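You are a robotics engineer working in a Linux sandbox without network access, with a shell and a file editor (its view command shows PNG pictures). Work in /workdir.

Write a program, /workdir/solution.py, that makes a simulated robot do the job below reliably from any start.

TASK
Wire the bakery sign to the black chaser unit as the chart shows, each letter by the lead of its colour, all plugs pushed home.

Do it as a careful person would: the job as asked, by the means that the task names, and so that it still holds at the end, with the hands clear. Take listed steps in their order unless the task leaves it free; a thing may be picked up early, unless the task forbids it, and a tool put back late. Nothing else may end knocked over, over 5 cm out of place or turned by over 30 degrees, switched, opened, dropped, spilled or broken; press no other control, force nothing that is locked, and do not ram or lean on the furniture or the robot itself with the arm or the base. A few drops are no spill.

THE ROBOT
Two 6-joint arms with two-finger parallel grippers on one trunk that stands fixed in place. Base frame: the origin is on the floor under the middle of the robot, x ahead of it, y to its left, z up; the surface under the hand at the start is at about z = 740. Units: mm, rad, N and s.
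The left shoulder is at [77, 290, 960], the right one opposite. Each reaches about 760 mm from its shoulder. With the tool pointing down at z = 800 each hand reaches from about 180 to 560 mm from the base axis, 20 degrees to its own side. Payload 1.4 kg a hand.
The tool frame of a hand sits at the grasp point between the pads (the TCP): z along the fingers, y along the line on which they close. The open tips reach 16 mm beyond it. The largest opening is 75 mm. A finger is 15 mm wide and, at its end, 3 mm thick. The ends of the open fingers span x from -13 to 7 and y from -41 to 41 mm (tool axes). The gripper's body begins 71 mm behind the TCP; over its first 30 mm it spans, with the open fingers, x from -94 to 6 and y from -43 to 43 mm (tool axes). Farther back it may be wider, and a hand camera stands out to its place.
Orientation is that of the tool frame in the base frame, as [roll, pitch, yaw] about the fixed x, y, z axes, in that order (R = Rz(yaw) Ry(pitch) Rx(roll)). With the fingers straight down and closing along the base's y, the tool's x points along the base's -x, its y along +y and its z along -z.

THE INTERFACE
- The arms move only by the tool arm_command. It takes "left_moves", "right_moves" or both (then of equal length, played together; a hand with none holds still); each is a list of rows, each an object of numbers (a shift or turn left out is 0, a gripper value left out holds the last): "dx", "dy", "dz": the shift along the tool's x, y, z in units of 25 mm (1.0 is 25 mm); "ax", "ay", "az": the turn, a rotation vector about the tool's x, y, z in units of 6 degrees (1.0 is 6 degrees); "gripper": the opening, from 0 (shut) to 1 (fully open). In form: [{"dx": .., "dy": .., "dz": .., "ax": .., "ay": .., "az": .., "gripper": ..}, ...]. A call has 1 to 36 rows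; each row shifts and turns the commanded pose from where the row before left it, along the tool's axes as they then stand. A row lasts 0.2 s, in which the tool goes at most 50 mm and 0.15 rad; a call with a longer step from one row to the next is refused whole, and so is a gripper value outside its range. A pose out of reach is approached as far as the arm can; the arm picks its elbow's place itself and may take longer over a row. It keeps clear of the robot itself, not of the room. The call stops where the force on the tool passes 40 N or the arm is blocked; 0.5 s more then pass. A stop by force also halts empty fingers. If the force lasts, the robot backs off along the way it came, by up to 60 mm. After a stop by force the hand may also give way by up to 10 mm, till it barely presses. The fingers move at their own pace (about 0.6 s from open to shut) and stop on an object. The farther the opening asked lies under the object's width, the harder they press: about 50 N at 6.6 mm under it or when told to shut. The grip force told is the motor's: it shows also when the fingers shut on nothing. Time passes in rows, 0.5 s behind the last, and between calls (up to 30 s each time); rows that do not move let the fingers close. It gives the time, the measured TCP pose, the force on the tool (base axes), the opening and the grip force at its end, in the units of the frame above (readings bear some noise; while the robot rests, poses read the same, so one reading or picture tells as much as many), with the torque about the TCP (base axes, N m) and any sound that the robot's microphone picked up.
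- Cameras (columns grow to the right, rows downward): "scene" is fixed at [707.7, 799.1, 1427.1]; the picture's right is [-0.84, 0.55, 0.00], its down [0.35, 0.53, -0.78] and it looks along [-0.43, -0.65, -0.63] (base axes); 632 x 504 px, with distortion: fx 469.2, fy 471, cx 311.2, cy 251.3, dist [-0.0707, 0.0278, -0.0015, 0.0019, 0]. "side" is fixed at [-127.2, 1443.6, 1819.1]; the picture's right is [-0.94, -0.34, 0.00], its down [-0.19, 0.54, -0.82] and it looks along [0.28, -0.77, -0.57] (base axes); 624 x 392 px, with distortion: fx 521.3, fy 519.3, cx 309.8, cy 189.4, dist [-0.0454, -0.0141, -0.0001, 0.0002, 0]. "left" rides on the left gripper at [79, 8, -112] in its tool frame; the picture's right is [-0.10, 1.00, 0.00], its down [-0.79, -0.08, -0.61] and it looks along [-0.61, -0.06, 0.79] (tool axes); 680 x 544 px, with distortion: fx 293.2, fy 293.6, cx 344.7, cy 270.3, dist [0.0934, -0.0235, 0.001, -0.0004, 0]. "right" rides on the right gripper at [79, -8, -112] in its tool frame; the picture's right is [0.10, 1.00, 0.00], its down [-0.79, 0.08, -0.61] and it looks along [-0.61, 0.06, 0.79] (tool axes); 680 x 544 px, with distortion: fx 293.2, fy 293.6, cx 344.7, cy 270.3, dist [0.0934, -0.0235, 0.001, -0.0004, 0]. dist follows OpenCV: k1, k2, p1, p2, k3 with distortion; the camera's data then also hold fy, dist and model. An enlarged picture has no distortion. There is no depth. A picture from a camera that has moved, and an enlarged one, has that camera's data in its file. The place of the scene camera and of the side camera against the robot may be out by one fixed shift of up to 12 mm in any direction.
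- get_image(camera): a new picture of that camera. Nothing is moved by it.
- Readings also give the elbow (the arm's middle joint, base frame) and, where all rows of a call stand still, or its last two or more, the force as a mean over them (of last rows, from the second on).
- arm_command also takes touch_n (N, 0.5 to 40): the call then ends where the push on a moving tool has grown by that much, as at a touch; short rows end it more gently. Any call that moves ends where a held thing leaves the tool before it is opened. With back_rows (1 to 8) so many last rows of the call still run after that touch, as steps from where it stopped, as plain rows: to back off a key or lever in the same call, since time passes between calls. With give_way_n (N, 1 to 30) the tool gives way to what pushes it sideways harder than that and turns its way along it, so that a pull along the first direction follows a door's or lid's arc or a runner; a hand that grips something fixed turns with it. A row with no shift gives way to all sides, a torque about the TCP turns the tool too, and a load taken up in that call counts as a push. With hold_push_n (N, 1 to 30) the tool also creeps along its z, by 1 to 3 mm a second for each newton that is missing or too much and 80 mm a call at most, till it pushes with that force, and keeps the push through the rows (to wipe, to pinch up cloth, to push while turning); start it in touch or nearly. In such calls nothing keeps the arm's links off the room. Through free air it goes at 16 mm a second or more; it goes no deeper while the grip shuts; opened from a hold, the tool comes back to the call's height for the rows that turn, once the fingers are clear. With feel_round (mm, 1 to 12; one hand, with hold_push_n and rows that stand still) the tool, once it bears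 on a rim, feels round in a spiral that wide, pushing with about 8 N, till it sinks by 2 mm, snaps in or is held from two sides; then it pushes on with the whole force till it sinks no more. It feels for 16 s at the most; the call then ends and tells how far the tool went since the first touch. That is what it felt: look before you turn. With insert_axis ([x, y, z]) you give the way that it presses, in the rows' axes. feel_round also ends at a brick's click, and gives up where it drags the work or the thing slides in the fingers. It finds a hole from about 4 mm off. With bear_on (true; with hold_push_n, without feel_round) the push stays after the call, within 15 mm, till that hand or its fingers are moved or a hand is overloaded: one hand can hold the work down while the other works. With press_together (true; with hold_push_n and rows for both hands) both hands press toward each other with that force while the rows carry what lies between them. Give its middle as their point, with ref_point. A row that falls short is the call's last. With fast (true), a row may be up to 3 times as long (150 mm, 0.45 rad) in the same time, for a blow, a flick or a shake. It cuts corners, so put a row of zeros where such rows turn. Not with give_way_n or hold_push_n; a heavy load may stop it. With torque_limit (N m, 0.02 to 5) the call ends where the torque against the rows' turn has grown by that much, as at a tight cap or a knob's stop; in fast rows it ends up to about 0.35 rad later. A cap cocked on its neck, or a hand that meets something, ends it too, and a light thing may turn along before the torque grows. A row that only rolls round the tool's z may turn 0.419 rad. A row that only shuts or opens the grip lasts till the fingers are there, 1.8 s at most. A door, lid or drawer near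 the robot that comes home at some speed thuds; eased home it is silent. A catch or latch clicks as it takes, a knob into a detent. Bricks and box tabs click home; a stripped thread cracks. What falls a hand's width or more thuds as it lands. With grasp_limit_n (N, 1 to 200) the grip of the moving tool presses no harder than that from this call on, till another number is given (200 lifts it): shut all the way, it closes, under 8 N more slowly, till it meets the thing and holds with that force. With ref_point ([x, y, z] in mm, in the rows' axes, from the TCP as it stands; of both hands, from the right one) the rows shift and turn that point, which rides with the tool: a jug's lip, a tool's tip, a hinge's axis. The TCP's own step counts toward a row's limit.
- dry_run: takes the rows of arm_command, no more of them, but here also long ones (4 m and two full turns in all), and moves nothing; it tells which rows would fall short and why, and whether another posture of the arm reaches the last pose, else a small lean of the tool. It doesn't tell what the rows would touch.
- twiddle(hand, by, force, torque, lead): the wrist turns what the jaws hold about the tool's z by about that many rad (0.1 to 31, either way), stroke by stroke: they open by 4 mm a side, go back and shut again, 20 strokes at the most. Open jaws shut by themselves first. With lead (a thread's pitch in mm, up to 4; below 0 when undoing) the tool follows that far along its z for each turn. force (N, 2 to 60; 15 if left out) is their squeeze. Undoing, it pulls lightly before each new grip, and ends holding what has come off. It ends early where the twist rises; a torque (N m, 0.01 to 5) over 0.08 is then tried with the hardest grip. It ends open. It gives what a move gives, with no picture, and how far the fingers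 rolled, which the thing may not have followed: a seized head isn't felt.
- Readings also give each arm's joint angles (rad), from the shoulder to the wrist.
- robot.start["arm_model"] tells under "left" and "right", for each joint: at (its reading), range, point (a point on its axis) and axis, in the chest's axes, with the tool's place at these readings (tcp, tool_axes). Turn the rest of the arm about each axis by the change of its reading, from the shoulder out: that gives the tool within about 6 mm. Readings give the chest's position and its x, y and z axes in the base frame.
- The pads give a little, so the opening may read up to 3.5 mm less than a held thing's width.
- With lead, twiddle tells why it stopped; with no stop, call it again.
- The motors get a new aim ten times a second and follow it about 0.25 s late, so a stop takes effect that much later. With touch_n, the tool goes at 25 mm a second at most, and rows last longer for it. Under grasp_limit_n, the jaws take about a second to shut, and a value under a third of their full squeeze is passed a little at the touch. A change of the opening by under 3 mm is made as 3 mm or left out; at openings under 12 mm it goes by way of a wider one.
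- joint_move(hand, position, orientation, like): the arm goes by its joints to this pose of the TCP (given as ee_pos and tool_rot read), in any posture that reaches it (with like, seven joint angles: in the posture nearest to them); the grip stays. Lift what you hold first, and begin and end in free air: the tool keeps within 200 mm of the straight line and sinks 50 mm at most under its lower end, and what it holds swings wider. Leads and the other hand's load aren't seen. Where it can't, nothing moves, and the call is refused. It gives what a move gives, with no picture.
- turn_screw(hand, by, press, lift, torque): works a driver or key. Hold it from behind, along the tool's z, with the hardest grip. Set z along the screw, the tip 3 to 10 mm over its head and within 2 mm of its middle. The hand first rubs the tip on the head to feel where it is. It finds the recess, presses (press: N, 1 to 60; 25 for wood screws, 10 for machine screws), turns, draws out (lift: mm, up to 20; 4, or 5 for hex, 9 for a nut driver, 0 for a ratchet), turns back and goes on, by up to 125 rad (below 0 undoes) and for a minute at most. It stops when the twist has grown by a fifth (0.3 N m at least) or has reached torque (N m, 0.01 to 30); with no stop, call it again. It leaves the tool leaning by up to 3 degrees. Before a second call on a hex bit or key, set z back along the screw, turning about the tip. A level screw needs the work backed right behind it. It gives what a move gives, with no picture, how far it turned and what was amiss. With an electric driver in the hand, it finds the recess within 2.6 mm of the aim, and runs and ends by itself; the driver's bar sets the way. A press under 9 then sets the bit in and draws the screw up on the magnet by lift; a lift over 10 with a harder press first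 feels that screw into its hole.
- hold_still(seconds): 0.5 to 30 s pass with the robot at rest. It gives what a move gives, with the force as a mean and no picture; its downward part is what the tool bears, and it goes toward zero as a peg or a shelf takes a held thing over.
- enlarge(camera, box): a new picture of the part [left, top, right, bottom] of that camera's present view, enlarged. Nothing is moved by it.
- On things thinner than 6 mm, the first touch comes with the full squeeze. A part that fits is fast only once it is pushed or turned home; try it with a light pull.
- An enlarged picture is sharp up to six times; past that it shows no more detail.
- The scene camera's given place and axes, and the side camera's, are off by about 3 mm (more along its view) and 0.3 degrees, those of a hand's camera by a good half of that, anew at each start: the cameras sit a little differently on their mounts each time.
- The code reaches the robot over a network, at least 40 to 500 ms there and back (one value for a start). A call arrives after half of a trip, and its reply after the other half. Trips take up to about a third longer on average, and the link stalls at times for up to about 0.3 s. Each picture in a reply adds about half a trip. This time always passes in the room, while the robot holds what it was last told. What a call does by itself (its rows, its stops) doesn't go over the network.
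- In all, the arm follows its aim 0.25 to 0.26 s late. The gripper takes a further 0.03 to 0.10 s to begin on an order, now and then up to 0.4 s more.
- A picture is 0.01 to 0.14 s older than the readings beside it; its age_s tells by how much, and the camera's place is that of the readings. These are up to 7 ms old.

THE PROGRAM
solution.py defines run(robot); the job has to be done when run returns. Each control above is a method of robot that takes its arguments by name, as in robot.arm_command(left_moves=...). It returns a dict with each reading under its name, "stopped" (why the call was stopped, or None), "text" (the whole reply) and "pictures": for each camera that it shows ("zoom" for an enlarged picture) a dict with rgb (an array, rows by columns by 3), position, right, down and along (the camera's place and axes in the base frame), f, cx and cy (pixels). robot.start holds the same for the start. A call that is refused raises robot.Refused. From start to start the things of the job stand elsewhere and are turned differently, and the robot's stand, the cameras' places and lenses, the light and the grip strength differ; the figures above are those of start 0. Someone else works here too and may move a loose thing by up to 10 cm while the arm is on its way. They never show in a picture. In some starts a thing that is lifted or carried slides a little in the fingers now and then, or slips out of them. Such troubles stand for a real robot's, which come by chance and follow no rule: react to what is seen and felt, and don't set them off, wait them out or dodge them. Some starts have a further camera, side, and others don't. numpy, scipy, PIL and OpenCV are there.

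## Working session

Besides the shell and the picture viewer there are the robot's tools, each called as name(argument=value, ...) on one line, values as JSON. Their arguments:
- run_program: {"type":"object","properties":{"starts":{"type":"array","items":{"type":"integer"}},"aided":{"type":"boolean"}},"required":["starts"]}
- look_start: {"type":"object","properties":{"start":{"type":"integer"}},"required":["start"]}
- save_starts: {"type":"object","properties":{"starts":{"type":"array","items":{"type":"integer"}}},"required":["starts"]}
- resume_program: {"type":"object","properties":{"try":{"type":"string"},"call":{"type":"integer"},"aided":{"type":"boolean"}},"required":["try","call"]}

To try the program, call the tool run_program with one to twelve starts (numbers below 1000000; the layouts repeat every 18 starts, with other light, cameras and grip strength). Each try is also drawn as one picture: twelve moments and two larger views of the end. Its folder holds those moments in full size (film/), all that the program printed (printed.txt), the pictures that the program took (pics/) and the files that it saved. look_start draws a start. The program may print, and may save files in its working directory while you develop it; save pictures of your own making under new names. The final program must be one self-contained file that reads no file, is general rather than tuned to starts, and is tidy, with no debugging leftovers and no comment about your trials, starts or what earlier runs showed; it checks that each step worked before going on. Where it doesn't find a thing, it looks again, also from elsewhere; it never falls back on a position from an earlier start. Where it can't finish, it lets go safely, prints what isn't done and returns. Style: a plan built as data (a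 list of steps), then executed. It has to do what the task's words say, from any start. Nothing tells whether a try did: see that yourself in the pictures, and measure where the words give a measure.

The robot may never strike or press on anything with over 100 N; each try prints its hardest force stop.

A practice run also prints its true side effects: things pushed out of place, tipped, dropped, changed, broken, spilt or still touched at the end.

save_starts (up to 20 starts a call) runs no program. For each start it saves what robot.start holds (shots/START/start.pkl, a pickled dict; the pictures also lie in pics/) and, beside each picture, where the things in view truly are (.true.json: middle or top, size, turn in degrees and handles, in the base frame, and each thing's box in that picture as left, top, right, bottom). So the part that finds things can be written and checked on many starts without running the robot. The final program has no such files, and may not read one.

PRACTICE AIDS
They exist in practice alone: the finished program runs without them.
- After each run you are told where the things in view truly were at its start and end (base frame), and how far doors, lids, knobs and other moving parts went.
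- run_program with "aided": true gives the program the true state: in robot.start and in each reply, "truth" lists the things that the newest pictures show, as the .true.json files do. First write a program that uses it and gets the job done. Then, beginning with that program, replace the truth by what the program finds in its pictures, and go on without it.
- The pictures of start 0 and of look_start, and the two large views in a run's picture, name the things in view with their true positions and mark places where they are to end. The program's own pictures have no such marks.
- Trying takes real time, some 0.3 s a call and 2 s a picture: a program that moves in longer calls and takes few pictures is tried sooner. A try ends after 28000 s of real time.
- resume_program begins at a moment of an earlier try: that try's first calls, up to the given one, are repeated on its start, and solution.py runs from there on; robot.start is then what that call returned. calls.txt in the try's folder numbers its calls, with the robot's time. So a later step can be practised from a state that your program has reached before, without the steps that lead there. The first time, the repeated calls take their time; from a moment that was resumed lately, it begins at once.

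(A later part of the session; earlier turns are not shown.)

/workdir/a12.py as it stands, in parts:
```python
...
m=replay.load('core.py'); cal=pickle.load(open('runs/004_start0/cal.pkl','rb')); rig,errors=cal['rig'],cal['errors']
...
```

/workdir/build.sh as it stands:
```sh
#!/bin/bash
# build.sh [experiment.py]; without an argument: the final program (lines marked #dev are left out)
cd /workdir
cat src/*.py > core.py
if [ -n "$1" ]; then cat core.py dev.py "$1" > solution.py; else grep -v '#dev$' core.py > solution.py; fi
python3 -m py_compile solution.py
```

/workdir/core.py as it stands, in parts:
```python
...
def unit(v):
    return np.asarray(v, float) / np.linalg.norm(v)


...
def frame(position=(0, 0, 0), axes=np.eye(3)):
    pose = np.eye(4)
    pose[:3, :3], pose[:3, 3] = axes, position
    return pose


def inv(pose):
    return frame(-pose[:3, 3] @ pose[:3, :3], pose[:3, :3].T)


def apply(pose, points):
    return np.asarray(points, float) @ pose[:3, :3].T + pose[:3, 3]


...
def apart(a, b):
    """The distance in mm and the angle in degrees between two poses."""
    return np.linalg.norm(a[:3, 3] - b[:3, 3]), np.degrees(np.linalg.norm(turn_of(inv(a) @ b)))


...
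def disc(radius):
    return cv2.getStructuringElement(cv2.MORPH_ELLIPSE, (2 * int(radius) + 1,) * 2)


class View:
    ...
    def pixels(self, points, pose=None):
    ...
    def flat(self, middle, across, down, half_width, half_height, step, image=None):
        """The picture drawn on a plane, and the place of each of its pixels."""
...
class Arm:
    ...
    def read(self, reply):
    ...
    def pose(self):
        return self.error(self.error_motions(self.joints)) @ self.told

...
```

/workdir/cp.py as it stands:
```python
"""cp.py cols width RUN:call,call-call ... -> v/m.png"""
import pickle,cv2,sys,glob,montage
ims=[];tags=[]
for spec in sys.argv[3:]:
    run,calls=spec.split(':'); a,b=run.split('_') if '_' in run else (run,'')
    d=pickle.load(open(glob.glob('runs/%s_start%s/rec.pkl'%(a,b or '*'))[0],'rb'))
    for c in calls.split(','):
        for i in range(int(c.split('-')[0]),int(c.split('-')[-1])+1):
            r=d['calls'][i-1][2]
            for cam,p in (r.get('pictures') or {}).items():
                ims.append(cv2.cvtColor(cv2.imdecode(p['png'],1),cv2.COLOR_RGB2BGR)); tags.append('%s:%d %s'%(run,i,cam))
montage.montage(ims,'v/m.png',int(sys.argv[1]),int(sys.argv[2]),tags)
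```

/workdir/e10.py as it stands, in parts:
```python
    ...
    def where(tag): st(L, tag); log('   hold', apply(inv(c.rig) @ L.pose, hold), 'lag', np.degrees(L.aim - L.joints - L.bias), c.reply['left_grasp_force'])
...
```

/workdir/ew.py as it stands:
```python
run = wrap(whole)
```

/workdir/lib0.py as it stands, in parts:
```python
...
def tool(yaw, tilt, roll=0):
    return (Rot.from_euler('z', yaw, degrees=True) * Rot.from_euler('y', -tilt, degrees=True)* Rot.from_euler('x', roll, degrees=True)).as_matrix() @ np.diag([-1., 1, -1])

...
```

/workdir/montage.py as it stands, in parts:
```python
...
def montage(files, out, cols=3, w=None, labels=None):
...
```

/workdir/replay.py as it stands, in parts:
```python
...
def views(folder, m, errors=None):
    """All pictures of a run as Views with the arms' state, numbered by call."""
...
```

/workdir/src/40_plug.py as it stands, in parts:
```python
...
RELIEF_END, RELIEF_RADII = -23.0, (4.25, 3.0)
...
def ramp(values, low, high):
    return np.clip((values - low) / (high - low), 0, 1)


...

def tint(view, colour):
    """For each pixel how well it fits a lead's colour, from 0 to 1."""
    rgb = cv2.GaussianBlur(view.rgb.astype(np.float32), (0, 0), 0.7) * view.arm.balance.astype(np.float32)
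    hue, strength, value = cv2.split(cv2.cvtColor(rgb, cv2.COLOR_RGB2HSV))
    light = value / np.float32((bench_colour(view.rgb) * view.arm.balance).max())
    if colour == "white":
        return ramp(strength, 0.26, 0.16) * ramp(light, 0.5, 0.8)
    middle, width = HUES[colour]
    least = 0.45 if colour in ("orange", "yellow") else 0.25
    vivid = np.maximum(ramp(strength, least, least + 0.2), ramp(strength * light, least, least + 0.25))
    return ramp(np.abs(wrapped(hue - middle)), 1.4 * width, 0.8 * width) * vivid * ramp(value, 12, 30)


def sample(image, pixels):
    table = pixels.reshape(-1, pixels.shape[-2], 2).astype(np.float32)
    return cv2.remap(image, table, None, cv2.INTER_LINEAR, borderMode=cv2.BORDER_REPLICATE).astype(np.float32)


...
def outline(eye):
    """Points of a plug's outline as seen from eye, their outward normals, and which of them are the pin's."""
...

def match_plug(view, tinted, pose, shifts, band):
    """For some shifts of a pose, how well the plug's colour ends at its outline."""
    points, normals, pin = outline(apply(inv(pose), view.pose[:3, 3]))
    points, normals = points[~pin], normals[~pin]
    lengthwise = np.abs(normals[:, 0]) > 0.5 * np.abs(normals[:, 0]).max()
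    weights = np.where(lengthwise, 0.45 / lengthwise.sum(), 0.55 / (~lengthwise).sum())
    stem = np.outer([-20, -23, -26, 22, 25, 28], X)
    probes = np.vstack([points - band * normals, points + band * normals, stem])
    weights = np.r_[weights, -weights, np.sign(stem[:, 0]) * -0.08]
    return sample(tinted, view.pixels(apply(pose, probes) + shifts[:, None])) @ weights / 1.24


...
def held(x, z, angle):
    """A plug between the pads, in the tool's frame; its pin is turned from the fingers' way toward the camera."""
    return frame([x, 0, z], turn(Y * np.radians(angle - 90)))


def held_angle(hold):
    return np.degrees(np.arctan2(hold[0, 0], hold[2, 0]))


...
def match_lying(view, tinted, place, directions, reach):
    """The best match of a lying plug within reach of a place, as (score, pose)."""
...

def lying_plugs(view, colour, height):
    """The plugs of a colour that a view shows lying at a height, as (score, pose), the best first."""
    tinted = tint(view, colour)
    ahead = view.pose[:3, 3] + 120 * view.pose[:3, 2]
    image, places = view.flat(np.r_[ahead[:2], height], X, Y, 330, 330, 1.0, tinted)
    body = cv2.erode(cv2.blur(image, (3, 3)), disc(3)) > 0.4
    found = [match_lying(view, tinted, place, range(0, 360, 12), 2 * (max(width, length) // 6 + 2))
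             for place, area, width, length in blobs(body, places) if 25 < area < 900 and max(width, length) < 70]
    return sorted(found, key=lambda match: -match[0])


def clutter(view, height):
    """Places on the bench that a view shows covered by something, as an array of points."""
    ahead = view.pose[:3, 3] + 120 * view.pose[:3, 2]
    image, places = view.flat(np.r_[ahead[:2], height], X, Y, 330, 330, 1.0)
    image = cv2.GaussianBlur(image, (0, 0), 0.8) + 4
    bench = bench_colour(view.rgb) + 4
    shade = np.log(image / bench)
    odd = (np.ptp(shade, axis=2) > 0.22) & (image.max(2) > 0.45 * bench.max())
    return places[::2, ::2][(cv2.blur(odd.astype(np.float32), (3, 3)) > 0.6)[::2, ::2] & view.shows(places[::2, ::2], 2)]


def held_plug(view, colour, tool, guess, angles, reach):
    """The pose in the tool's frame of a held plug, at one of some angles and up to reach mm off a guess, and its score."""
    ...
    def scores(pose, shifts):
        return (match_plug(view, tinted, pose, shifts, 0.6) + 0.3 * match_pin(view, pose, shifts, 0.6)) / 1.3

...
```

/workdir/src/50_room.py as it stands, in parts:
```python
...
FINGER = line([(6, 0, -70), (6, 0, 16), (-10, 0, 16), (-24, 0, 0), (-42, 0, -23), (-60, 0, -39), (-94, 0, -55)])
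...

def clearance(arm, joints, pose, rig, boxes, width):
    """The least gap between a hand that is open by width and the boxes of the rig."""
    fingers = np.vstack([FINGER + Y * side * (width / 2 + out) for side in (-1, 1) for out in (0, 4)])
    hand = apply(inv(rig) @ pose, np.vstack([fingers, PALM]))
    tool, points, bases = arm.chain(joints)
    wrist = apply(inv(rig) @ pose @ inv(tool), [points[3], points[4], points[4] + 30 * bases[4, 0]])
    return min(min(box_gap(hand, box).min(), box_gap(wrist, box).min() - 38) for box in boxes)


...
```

View /workdir/v/m.png

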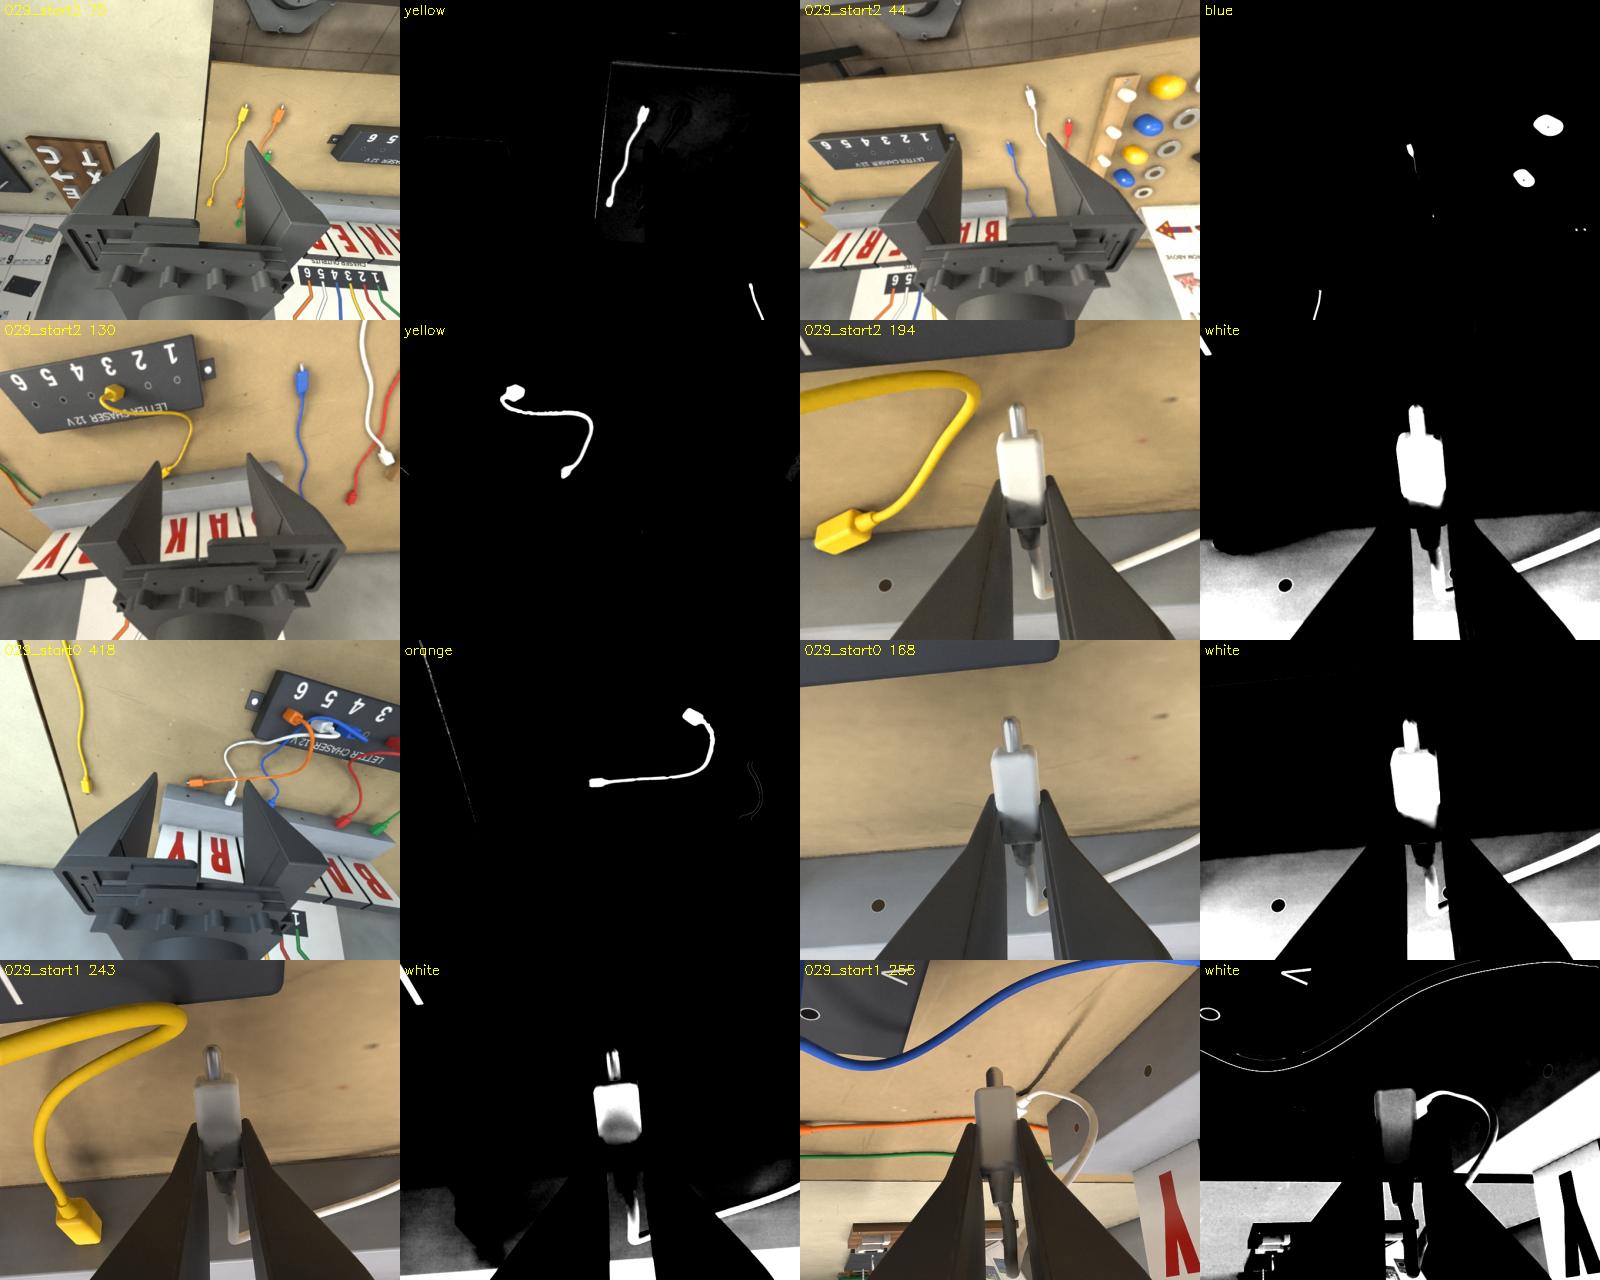

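```bash
cd /workdir && awk '/chaser orange/,/sign orange/' runs/029_start1/log.txt | cut -c1-150 | tail -27; grep -h "face:" runs/029*/log.txt | awk '{print}' | sed 's/.*light//' | awk '{printf "%s/%s ", $1,$3}'; echo; grep -h "peck" runs/029*/log.txt | sed 's/.*landed//; s/\] *\[.*//' | awk '{gsub(/\[ */,"["); print}' | sed 's/ \[[^]]*\]$//' | tr -s ' ' | tr '\n' ';'; python3 cp.py 3 500 029_1:503,506,527
```

```text
 479 take right -1 -10
 482 close look 1.00 q 0.96 rig [ -22.8 -288.2  -29.4] h -165 moved [-1.2  0.4  0.2]
 486 shut 12.50 off [-1.   1.7  0.4]
 491 in hand 0.66 c [ 6.1  0.6 12.7] g 81.6 tip [28.9  0.5 16.1] guess c [ 4.8  0.  13.3] g 79.8
 496 pivoted [  51.6 -109.6    4.6] 12.70
 499 in hand 0.89 c [-3.   0.1 18.9] g 27.3 tip [ 7.6  0.  39.4] guess c [-2.6  0.6 20.5] g 22.0
 503 in hand 0.94 c [-3.1 -0.2 19.1] g 28.7 tip [ 7.9 -0.3 39.3] guess c [-3.   0.1 18.9] g 27.3
 506 insert right chaser 6 spin 58
 511 face: landed [-0.1  6.4  1.5] light 1.7 pressed 2.4 [ 2.4  7.5 -0.4] [ 0.   0.6 14.2]
 514 peck [0.  1.5] landed [1.1 0.6] gain 2.7 [ 5.1  1.8 -0.6]
 515    shove 13: depth 4.9 [6.7 0.6 0.4] 12.00
 516    shove 17: depth 5.4 [7.2 0.4 0.5] 12.00
 517    shove 21: depth 6.3 [ 8.  -0.1  0.4] 12.00
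 518    shove 25: depth 6.1 [ 7.8 -0.6  0.2] 12.00
 519    [right hand out of reach, approached as far as the arm can: row 15 (row 15: the arm would meet the robot's body; short by 8.0 mm and 0.017 rad
 519    shove 29: depth 15.9 [17.6  8.4 -9.4] 12.00
 520    [stopped: stopped in row 2 (right hand): the arm was blocked; the commanded pose is now the measured one]
 520    [right hand out of reach, approached as far as the arm can: row 1 (row 1: the arm would meet the robot's body; short by 15.0 mm and 0.052 rad)
 520    shove 32: depth 5.3 [7.  1.5 1.1] 12.00
 527 in hand 0.93 c [-3.6 -0.5 18.9] g 28.1 tip [ 7.2 -0.6 39.2] guess c [-3.1 -0.2 19.1] g 28.7
 530 insert right chaser 6 spin 58
 535 face: landed [ 0.7  6.3 -0.8] light 0.9 pressed 1.6 [ 1.6  7.5 -1.2] [-0.6 -0.3  8.2]
 538 peck [0.  0.8] landed [-1.6  0.7] gain 2.7 [ 4.3  0.1 -0.5]
 539    shove 13: depth 5.3 [ 6.3 -1.4 -0. ] 12.00
 540    [heard: snap]
 540    shove 17: depth 7.5 [ 8.4 -1.1  0.7] 12.00
 543 ===== sign orange 6 t=994
2.7/3.6 2.3/4.2 1.3/2.3 -1.7/0.0 1.8/2.9 1.2/2.7 1.3/2.1 2.0/3.7 0.9/1.5 1.3/2.8 2.4/4.3 1.6/3.1 1.9/3.1 5.1/7.4 -0.5/0.8 -1.4/0.4 1.8/2.3 -0.8/0.9 2.0/3.5 -1.6/-0.4 1.7/2.4 0.9/1.6 0.4/1.7 1.3/2.4 -1.6/-1.0 1.8/2.6 -0.6/1.1 1.6/3.3 1.3/1.8 1.0/2.7 
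 [-1. 3.] gain 2.5; [-3. -2.4] gain 0.1; [0.6 1.1] gain 2.9; [-0.8 1.4] gain 2.3; [-0.1 0.2] gain 2.2; [-0.8 2.1] gain 2.5; [0.6 -0.2] gain 2.1; [-1.1 0.4] gain 5.1; [0. -1.3] gain 2.7; [-0.9 0.6] gain 3.3; [0.3 0.1] gain 3.3; [0.2 1.3] gain 1.9; [2.3 0.3] gain 3.7; [0.1 2.6] gain 2.0; [-2.8 0.1] gain 3.1; [2.7 -1. ] gain -0.1; [-1. 1.3] gain 1.8; [-1.4 -0.6] gain 3.1; [1. -0.3] gain 3.8; [1.2 2.8] gain 2.4; [-1. 0.5] gain 2.2; [1.6 0.4] gain 1.2; [0.1 2. ] gain 2.4; [1.1 0.6] gain 2.7; [-1.6 0.7] gain 2.7; [-2.2 -0.5] gain 3.0; [-1.5 0.2] gain 4.2; [-0.9 -0.3] gain -0.1; [1.2 -3.2] gain 2.2; [-1.3 2.2] gain 3.4; [0.1 2. ] gain 3.1; [0.7 1.4] gain 2.2; [-0.4 1.1] gain 3.3; [-0.3 -2.3] gain 0.5; [-1.2 0.3] gain 1.7;
```

View /workdir/v/m.png

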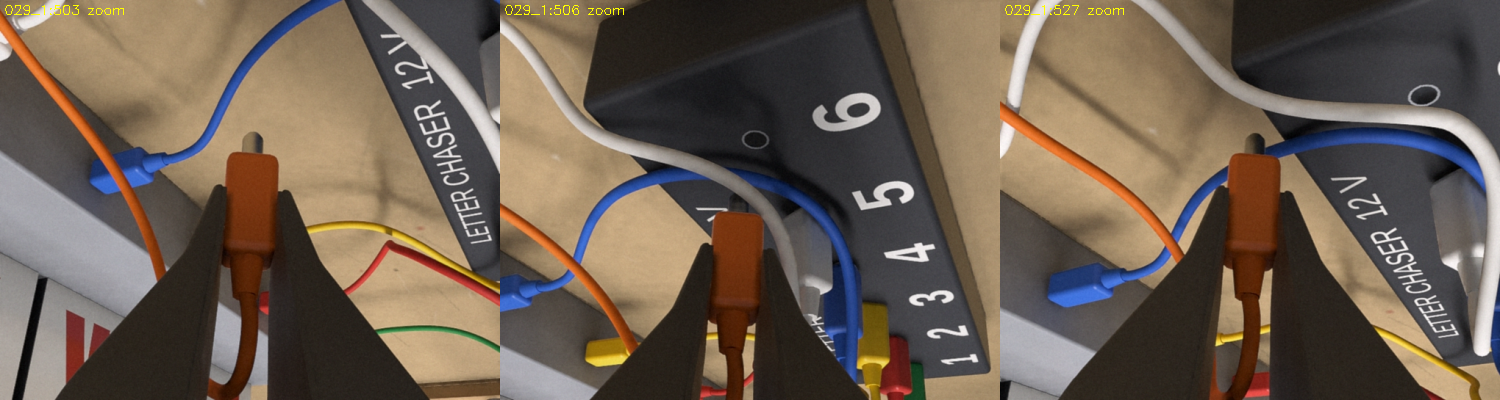

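```bash
cd /workdir && python3 - <<'E'
def sub(p,a,b):
    s=open(p).read(); assert a in s,(p,a[:60]); open(p,'w').write(s.replace(a,b))
P='src/40_plug.py'
s=open(P).read()
a=s.index('def lying_plugs'); b=s.index('def clutter')
s=s[:a]+'''def lying_plugs(view, colour, height, allowed):
    """The plugs of a colour that a view shows lying at a height and at allowed places, as (score, pose), the best first."""
    tinted = tint(view, colour)
    ahead = view.pose[:3, 3] + 120 * view.pose[:3, 2]
    image, places = view.flat(np.r_[ahead[:2], height], X, Y, 330, 330, 1.0, tinted)
    inside = cv2.distanceTransform((cv2.blur(image, (3, 3)) > 0.35).astype(np.uint8), cv2.DIST_L2, 5)
    inside = cv2.GaussianBlur(inside, (0, 0), 2.5)
    peaks = (inside == cv2.dilate(inside, disc(15))) & (inside > 2.2) & (inside < 13)
    spots = places[peaks][np.argsort(np.abs(inside[peaks] - 6))]
    found = []
    for spot in spots[allowed(spots)][:10]:
        score, plug = match_lying(view, tinted, spot, range(0, 360, 12), 12)
        if all(apart(plug, other)[0] > 10 for _, other in found):
            found.append((score, plug))
    return sorted(found, key=lambda match: -match[0])


'''+s[b:]
open(P,'w').write(s)
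sub(P,'''def match_plug(view, tinted, pose, shifts, band):
    """For some shifts of a pose, how well the plug's colour ends at its outline."""
    points, normals, pin = outline(apply(inv(pose), view.pose[:3, 3]))
    points, normals = points[~pin], normals[~pin]
    lengthwise = np.abs(normals[:, 0]) > 0.5 * np.abs(normals[:, 0]).max()
    weights = np.where(lengthwise, 0.45 / lengthwise.sum(), 0.55 / (~lengthwise).sum())
    stem = np.outer([-20, -23, -26, 22, 25, 28], X)
    probes = np.vstack([points - band * normals, points + band * normals, stem])
    weights = np.r_[weights, -weights, np.sign(stem[:, 0]) * -0.08]
    return sample(tinted, view.pixels(apply(pose, probes) + shifts[:, None])) @ weights / 1.24
''','''def match_plug(view, tinted, pose, shifts, band, rear=-99.0):
    """For some shifts of a pose, how well the plug's colour ends at its outline, from a place on its axis forward."""
    points, normals, pin = outline(apply(inv(pose), view.pose[:3, 3]))
    used = ~pin & (points[:, 0] > rear)
    points, normals = points[used], normals[used]
    lengthwise = np.abs(normals[:, 0]) > 0.5 * np.abs(normals[:, 0]).max()
    weights = np.where(lengthwise, 0.45 / lengthwise.sum(), 0.55 / max(1, (~lengthwise).sum()))
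    stem = np.outer([-20, -23, -26, 22, 25, 28] if rear < RELIEF_END else [], X)
    probes = np.vstack([points - band * normals, points + band * normals, stem])
    weights = np.r_[weights, -weights, np.sign(stem[:, 0]) * -0.08]
    return sample(tinted, view.pixels(apply(pose, probes) + shifts[:, None])) @ weights / (1 + 0.04 * len(stem))
''')
sub(P,'''def tint(view, colour):
    """For each pixel how well it fits a lead's colour, from 0 to 1."""''','''def tint(view, colour, shaded=False):
    """For each pixel how well it fits a lead's colour, from 0 to 1."""''')
sub(P,'''        return ramp(strength, 0.26, 0.16) * ramp(light, 0.5, 0.8)
''','''        return ramp(strength, 0.26, 0.16) * ramp(light, *((0.3, 0.45) if shaded else (0.5, 0.8)))
''')
sub(P,'''    tinted = tint(view, colour)
    sight = unit(apply(tool, guess[:3, 3]) - view.pose[:3, 3])''','''    tinted = tint(view, colour, shaded=True)
    rear = 0.0 if colour == "white" and held_angle(guess) > 0 else -99.0
    sight = unit(apply(tool, guess[:3, 3]) - view.pose[:3, 3])''')
sub(P,"match_plug(view, tinted, pose, shifts, 0.6) + 0.3","match_plug(view, tinted, pose, shifts, 0.6, rear) + 0.3")
P='src/50_room.py'
sub(P,'''PALM =''','''FINGER_THICKNESS = np.interp(FINGER[:, 2], (-58, -12, 16), (21, 7, 3))
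PALM =''')
sub(P,'''    fingers = np.vstack([FINGER + Y * side * (width / 2 + out) for side in (-1, 1) for out in (0, 4)])
    hand = apply(inv(rig) @ pose, np.vstack([fingers, PALM]))
''','''    hand = apply(inv(rig) @ pose, np.vstack([fingers(width), PALM]))
''')
sub(P,'''def clearance(''','''def fingers(width):
    """Points on the inner and outer edges of both fingers, in the tool's frame."""
    return np.vstack([FINGER + np.outer(width / 2 + FINGER_THICKNESS * out, side * Y) for side in (-1, 1) for out in (0, 1)])


def clearance(''')
E
./build.sh ew.py; cat a12.py | head -20; cat > a23.py <<'E'
import replay,numpy as np,cv2,montage,sys,re,time
from a12 import m,draw
np.set_printoptions(precision=1,suppress=True,linewidth=200)
ims=[];tags=[]
for run,calls in (('029_start0',((168,80),(176,22),(180,22))),('029_start1',((243,80),(251,22),(255,30))),('029_start2',((194,80),(202,22),(206,22)))):
    V=replay.views('runs/'+run,m)
    for n,g in calls:
        v=V[n]; tool=v.tools[v.arm.name]; guess=m.held(5.5,12,80) if g==80 else m.held(-4,19,g)
        sc,H=m.held_plug(v,'white',tool,guess,[80] if g==80 else np.arange(10,56,5),9)
        print(run,n,'%.2f'%sc,H[:3,3],'%.1f'%m.held_angle(H),m.apply(H,m.X*23))
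        im=np.ascontiguousarray(v.rgb[...,::-1]); P=tool@H
        for p in v.pixels(m.apply(P,m.outline(m.apply(m.inv(P),v.pose[:3,3]))[0])): cv2.circle(im,tuple(map(int,p)),1,(255,0,255),-1)
        for p in v.pixels(m.apply(tool,m.fingers(v.width))): cv2.circle(im,tuple(map(int,p)),3,(0,255,0),-1)
        ims.append(im); tags.append('%s %d'%(run,n))
montage.montage(ims,'v/m.png',3,500,tags)
E
python3 a23.py
```

```text
import pickle, numpy as np, cv2, replay, montage, time
np.set_printoptions(precision=2,suppress=True,linewidth=200)
m=replay.load('core.py'); cal=pickle.load(open('runs/004_start0/cal.pkl','rb')); rig,errors=cal['rig'],cal['errors']
def draw(v,pose,r=14):
    im=np.ascontiguousarray(v.rgb[...,::-1]); p,n,pin=m.outline(m.apply(m.inv(pose),v.pose[:3,3]))
    for uv,k in zip(v.pixels(m.apply(pose,p)),pin): cv2.circle(im,tuple(int(x*8) for x in uv),r,(255,0,255) if k else (0,255,255),-1,cv2.LINE_AA,3)
    return im
def desc(H): return '%s g %.1f yaw %.1f tip %s'%(H[:3,3],m.held_angle(H),np.degrees(H[1,0]),m.apply(H,[m.PIN_END,0,0]))
if __name__=='__main__':
    ims=[]
    for run,ids in (('013',(48,59,62,66)),('017',(75,85,94,103))):
        V=replay.views('runs/%s_start0'%run,m,errors)
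        for i in ids:
            v=V[i]; T=v.tools['left']; t=time.time()
            q,H=m.held_plug(v,'blue',T,m.held(5,11,90) if i==48 else m.held(-3,18,35),16 if i==48 else 40,10)
            print(run,i,round(q,2),desc(H),round(time.time()-t,2)); ims.append(draw(v,T@H))
    montage.montage(ims,'v/m.png',4,470,[str(i) for i in range(len(ims))])
029_start0 168 0.14 [-2.8  0.2 12.1] 80.0 [19.8 -0.  16.1]
029_start0 176 0.77 [ 0.4 -1.4 16.1] 20.3 [ 8.3 -1.4 37.7]
029_start0 180 0.77 [-2.9 -2.1 20.7] 20.7 [ 5.3 -2.  42.2]
029_start1 243 0.55 [6.  0.9 9.6] 80.0 [28.7  0.8 13.5]
029_start1 251 0.91 [-0.3  1.2 16. ] 36.9 [13.5  1.  34.4]
029_start1 255 0.65 [-0.9  1.6 18.8] 40.8 [14.1  1.6 36.2]
029_start2 194 0.53 [7.  0.7 8.2] 80.0 [29.6  0.6 12.2]
029_start2 202 0.85 [-2.4  0.4 17.3] 22.6 [ 6.4  0.5 38.6]
029_start2 206 0.87 [-1.4 -0.3 17.8] 23.5 [ 7.8 -0.1 38.8]
```

View /workdir/v/m.png

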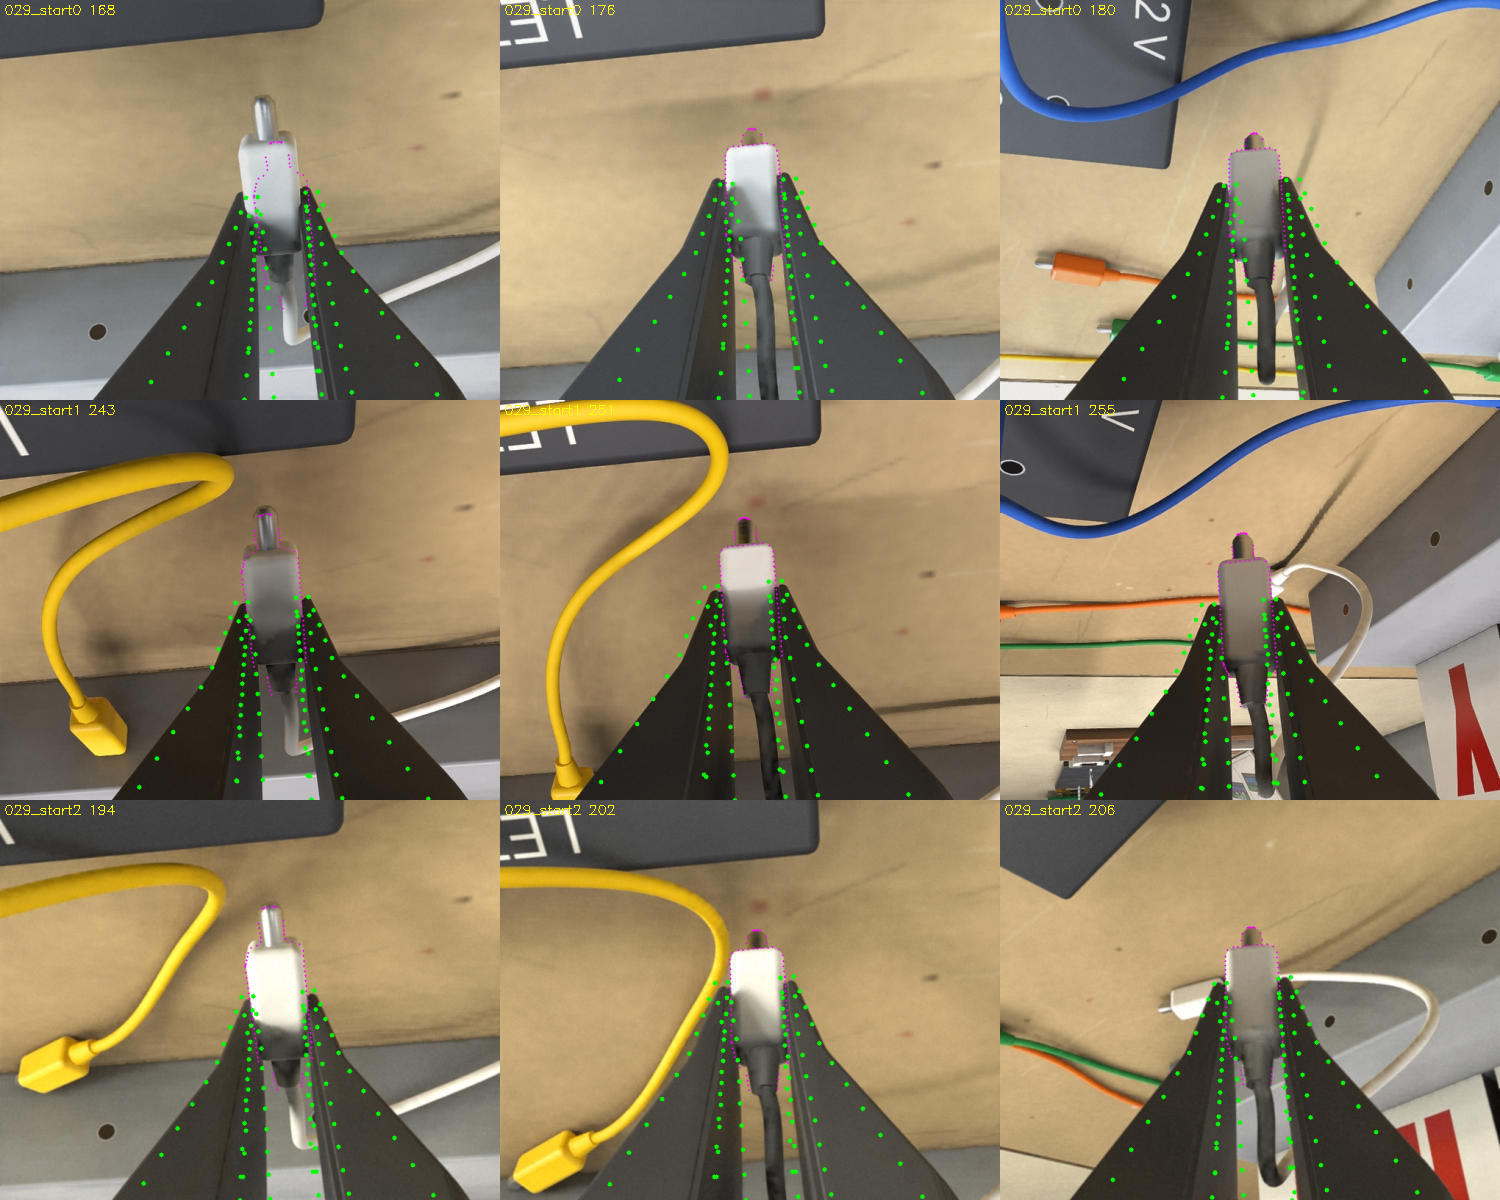

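```bash
cd /workdir && ls && wc -l src/*.py dev.py && cat build.sh && cat src/10_base.py src/20_marks.py
```

```text
__pycache__
a1.py
a10.py
a11.py
a12.py
a13.py
a14.py
a15.py
a16.py
a17.py
a18.py
a19.py
a2.py
a20.py
a21.py
a22.py
a23.py
a3.py
a4.py
a5.py
a6.py
a7.py
a8.py
a9.py
ba1.py
ba2.pkl
ba2.py
build.sh
core.py
cp.py
dev.py
e1.py
e10.py
e11.py
e12.py
e13.py
e2.py
e3.py
e4.py
e5.py
e6.py
e7.py
e8.py
e9.py
em.py
ew.py
gauge.py
head7.py
head9.py
kin0.py
lib0.py
m2.py
m3.py
measure.py
montage.py
pics
pics.py
replay.py
runs
sfm.py
shots
solution.py
src
src_v1
start0
t1.py
truth.py
v
vis0.py
  134 src/10_base.py
  118 src/20_marks.py
  307 src/30_arm.py
  260 src/40_plug.py
   72 src/50_room.py
  100 src/55_pin.py
  380 src/60_job.py
   74 src/80_run.py
  118 dev.py
 1563 total
#!/bin/bash
# build.sh [experiment.py]; without an argument: the final program (lines marked #dev are left out)
cd /workdir
cat src/*.py > core.py
if [ -n "$1" ]; then cat core.py dev.py "$1" > solution.py; else grep -v '#dev$' core.py > solution.py; fi
python3 -m py_compile solution.py
import cv2
import numpy as np
from scipy.ndimage import gaussian_filter1d
from scipy.spatial.transform import Rotation

X, Y, Z = np.eye(3)
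TABLE = 740.0
SIDE = {"left": 1, "right": -1}

# The rig's frame lies amid the chaser's sockets: x toward the sign, y toward socket 1, z up.
CHASER_TOP = 36.0
SIGN_FACE = 174.4
CHASER_SOCKETS = np.array([[0, 100 - 40 * k, 0] for k in range(6)], float)
SIGN_SOCKETS = np.array([[SIGN_FACE, 205 - 82 * k, -7.2] for k in range(6)], float)
DIGITS = np.array([[-27.57, 100.2, 0], [-27.13, 60.09, 0], [-26.81, 19.44, 0],
                   [-26.88, -20.49, 0], [-26.5, -59.77, 0], [-26.82, -99.43, 0]])
DIGIT_AREAS = np.array([106.5, 126.9, 125.8, 124.5, 138.6, 138.2])
MARKS = np.vstack([DIGITS, CHASER_SOCKETS, SIGN_SOCKETS])


class Trouble(Exception):
    """A step did not come off."""


# ---------------------------------------------------------------- geometry

def unit(v):
    return np.asarray(v, float) / np.linalg.norm(v)


def turn(vector):
    return cv2.Rodrigues(np.asarray(vector, float))[0]


def turn_of(matrix):
    return Rotation.from_matrix(matrix[:3, :3]).as_rotvec()


def frame(position=(0, 0, 0), axes=np.eye(3)):
    pose = np.eye(4)
    pose[:3, :3], pose[:3, 3] = axes, position
    return pose


def inv(pose):
    return frame(-pose[:3, 3] @ pose[:3, :3], pose[:3, :3].T)


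def apply(pose, points):
    return np.asarray(points, float) @ pose[:3, :3].T + pose[:3, 3]


def about(point, spin, shift=(0, 0, 0)):
    """The motion that turns by the vector spin about a point and then shifts."""
    axes = turn(spin)
    return frame(point - axes @ point + shift, axes)


def moved(pose, shift):
    return frame(pose[:3, 3] + shift, pose[:3, :3])


def squared(columns):
    u, _, v = np.linalg.svd(np.array(columns, float).T)
    return u @ v


def hand_pose(position, yaw=0.0, tilt=0.0, roll=0.0):
    """Fingers down, then leant forward by tilt and turned about the vertical by yaw (degrees)."""
    axes = Rotation.from_euler("ZYX", [yaw, -tilt, roll], degrees=True).as_matrix()
    return frame(position, axes @ np.diag([-1.0, 1.0, -1.0]))


def between(a, b, share):
    axes = a[:3, :3] @ turn(share * turn_of(inv(a) @ b))
    return frame(a[:3, 3] + share * (b[:3, 3] - a[:3, 3]), axes)


def apart(a, b):
    """The distance in mm and the angle in degrees between two poses."""
    return np.linalg.norm(a[:3, 3] - b[:3, 3]), np.degrees(np.linalg.norm(turn_of(inv(a) @ b)))


def heading(vector):
    return np.degrees(np.arctan2(vector[1], vector[0]))


def wrapped(degrees):
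    return (degrees + 180) % 360 - 180


def disc(radius):
    return cv2.getStructuringElement(cv2.MORPH_ELLIPSE, (2 * int(radius) + 1,) * 2)


class View:
    """A picture with its camera, whose pose has the axes right, down and along."""

    def __init__(self, picture):
        self.rgb = picture["rgb"]
        self.lens = np.array([[picture["f"], 0, picture["cx"]],
                              [0, picture.get("fy", picture["f"]), picture["cy"]], [0, 0, 1.0]])
        self.dist = np.array(picture.get("dist", np.zeros(5)), float)
        self.told = frame(picture["position"], squared([picture[k] for k in ("right", "down", "along")]))
        self.pose = self.told

    def pixels(self, points, pose=None):
        q = apply(inv(self.pose if pose is None else pose), points)
        depth = np.maximum(q[..., 2], 1e-3)
        x, y = q[..., 0] / depth, q[..., 1] / depth
        r = np.minimum(x * x + y * y, 3.0)
        k1, k2, p1, p2 = self.dist[:4]
        k = 1 + k1 * r + k2 * r * r
        u = x * k + 2 * p1 * x * y + p2 * (r + 2 * x * x)
        v = y * k + p1 * (r + 2 * y * y) + 2 * p2 * x * y
        return np.stack([u * self.lens[0, 0] + self.lens[0, 2], v * self.lens[1, 1] + self.lens[1, 2]], -1)

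    def rays(self, pixels):
        flat = cv2.undistortPoints(np.asarray(pixels, float).reshape(-1, 1, 2), self.lens, self.dist).reshape(-1, 2)
        return np.c_[flat, np.ones(len(flat))] @ self.pose[:3, :3].T

    def shows(self, points, margin=0):
        uv = self.pixels(points)
        return ((uv >= margin) & (uv <= np.array(self.rgb.shape[1::-1]) - 1 - margin)).all(-1)

    def flat(self, middle, across, down, half_width, half_height, step, image=None):
        """The picture drawn on a plane, and the place of each of its pixels."""
        u = np.arange(-half_width, half_width + step / 2, step)
        v = np.arange(-half_height, half_height + step / 2, step)
        places = middle + u[None, :, None] * across + v[:, None, None] * down
        table = np.clip(self.pixels(places), -9, 9999).astype(np.float32)
        drawn = cv2.remap(self.rgb if image is None else image, table, None, cv2.INTER_LINEAR)
        return drawn.astype(np.float32), places


# ---------------------------------------------------------------- the marks on the chaser and the sign

def blobs(mask, places):
    """The middle, area, width and height of each patch of a mask on a plane."""
    count, _, stats, middles = cv2.connectedComponentsWithStats(mask.astype(np.uint8))
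    origin = places[0, 0]
    across, down = places[0, 1] - origin, places[1, 0] - origin
    step = np.linalg.norm(across)
    return [(origin + across * middles[i, 0] + down * middles[i, 1],
             stats[i, 4] * step ** 2, stats[i, 2] * step, stats[i, 3] * step) for i in range(1, count)]


def find_digits(view, rig, reach):
    step = 0.4 if reach < 50 else 0.6
    image, places = view.flat(apply(rig, DIGITS.mean(0)), rig[:3, 1], rig[:3, 0], 115 + reach, 14 + reach, step)
    grey = image.min(2)
    ground = cv2.morphologyEx(grey, cv2.MORPH_OPEN, disc(4.5 / step))
    peak = cv2.dilate(grey, disc(5 / step))
    mask = (grey > (ground + peak) / 2) & (peak - ground > 60) & (ground < 0.65 * peak)
    return [b for b in blobs(mask, places) if 50 < b[1] < 220 and 7 < b[2] < 24 and 12 < b[3] < 30]


def find_ring(view, place, rig, reach):
    step = 0.15
    image, places = view.flat(place, rig[:3, 1], rig[:3, 0], reach + 5, reach + 5, step)
    k = int(5 / step)
    radius = np.hypot(*np.mgrid[-k:k + 1, -k:k + 1]) * step
    ring = np.exp(-((radius - 3.6) / 0.45) ** 2).astype(np.float32)
    band = ((radius > 2.4) & (radius < 5)).astype(np.float32)
    match = cv2.matchTemplate(image.mean(2), ring, cv2.TM_CCOEFF_NORMED, mask=band)
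    match = np.nan_to_num(match, posinf=0, neginf=0)
    i, j = np.unravel_index(match.argmax(), match.shape)
    inside = 0 < i < len(match) - 1 and 0 < j < len(match) - 1
    return places[i + k, j + k] if inside and 0.55 < match[i, j] <= 1 else None


def find_holes(view, rig, reach):
    step = 0.4
    image, places = view.flat(apply(rig, SIGN_SOCKETS.mean(0)), rig[:3, 1], Z, 215 + reach, 10 + reach, step)
    grey = cv2.GaussianBlur(image.mean(2), (0, 0), 1)
    ground = cv2.morphologyEx(grey, cv2.MORPH_CLOSE, disc(6 / step))
    deepest = cv2.erode(grey, disc(4 / step))
    mask = (grey < (ground + deepest) / 2) & (deepest < 0.72 * ground)
    return [b for b in blobs(mask, places)
            if 15 < b[1] < 50 and 4 < b[2] < 11 and 4 < b[3] < 11 and b[1] > 0.55 * b[2] * b[3]]


def pair_up(found, row, reach):
    """Which patches answer to which marks of a row that may lie up to reach off."""
    best, best_score = [], -1
    places = np.array([b[0] for b in found])
    for place in places:
        for anchor in row:
            shift = place - anchor
            if np.linalg.norm(shift) > reach:
                continue
            gaps = np.linalg.norm(places[None] - (row + shift)[:, None], axis=2)
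            allowed = 3 + (0.2 if reach > 50 else 0.1) * np.linalg.norm(row - anchor, axis=1)
            pairs = [(k, found[gaps[k].argmin()]) for k in range(len(row)) if gaps[k].min() < min(allowed[k], 18)]
            score = len(pairs) - 0.9 * np.linalg.norm(shift) / reach
            if score > best_score:
                best, best_score = pairs, score
    return best


def find_marks(view, rig, reach):
    """The marks that a view shows, as {index in MARKS: pixel}."""
    places, fine, seen = apply(rig, MARKS), reach < 10, {}
    for k, blob in pair_up(find_digits(view, rig, reach), places[:6], reach):
        if not fine or abs(blob[1] / DIGIT_AREAS[k] - 1) < 0.15:
            seen[k] = blob[0]
    for k, blob in pair_up(find_holes(view, rig, reach), places[12:], reach):
        seen[12 + k] = blob[0]
    for k in range(6, 12):
        if fine and view.shows(places[k], 10):
            ring = find_ring(view, places[k], rig, 3)
            if ring is not None:
                seen[k] = ring
    return {k: view.pixels(place) for k, place in seen.items() if view.shows(place, 4)}


def find_rig(view, guess):
    """The rig's rough pose from the chaser's six digits, or None."""
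    pairs = pair_up(find_digits(view, guess, 170), apply(guess, DIGITS), 190)
    if len(pairs) < 6:
        return None
    places = np.array([blob[0] for _, blob in pairs])
    along = places[0] - places[-1]
    if np.abs(np.cross(places - places.mean(0), unit(along))).max() > 3:
        return None
    axes = turn(Z * np.radians(heading(along) - 90))
    return frame(places.mean(0) - axes @ DIGITS.mean(0), axes)


def mark_misses(view, pose, rig, marks):
    """How far the marks lie from where a camera pose puts them, and how that changes with a motion of the camera."""
    places = apply(rig, MARKS[list(marks)])
    at = view.pixels(places, pose)
    steps = np.diag([1e-4] * 3 + [1e-2] * 3)
    slopes = [(view.pixels(places, about(pose[:3, 3], s[:3], s[3:]) @ pose) - at).ravel() / s.max() for s in steps]
    return (np.array(list(marks.values())) - at).ravel(), np.array(slopes).T


def fit_camera(view, start, rig, marks, spread):
    """The camera pose near start that fits the marks, and the marks that agree with it."""
    if not marks:
        return start, marks
    motion, pose = np.zeros(6), start
    for scale in (30, 10, 3, 1, 0.5, 0.5, 0.5):
        miss, slopes = mark_misses(view, pose, rig, marks)
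        far = np.repeat(np.linalg.norm(miss.reshape(-1, 2), axis=1), 2)
        weight = 1 / (1 + (far / scale) ** 2) / 0.25 ** 2
        normal = slopes.T @ (slopes * weight[:, None]) + np.diag(spread ** -2.0)
        motion += np.linalg.solve(normal, slopes.T @ (weight * miss) - motion / spread ** 2)
        pose = about(start[:3, 3], motion[:3], motion[3:]) @ start
    return pose, {k: uv for (k, uv), miss in zip(marks.items(), far[::2]) if miss < 1.2}
```

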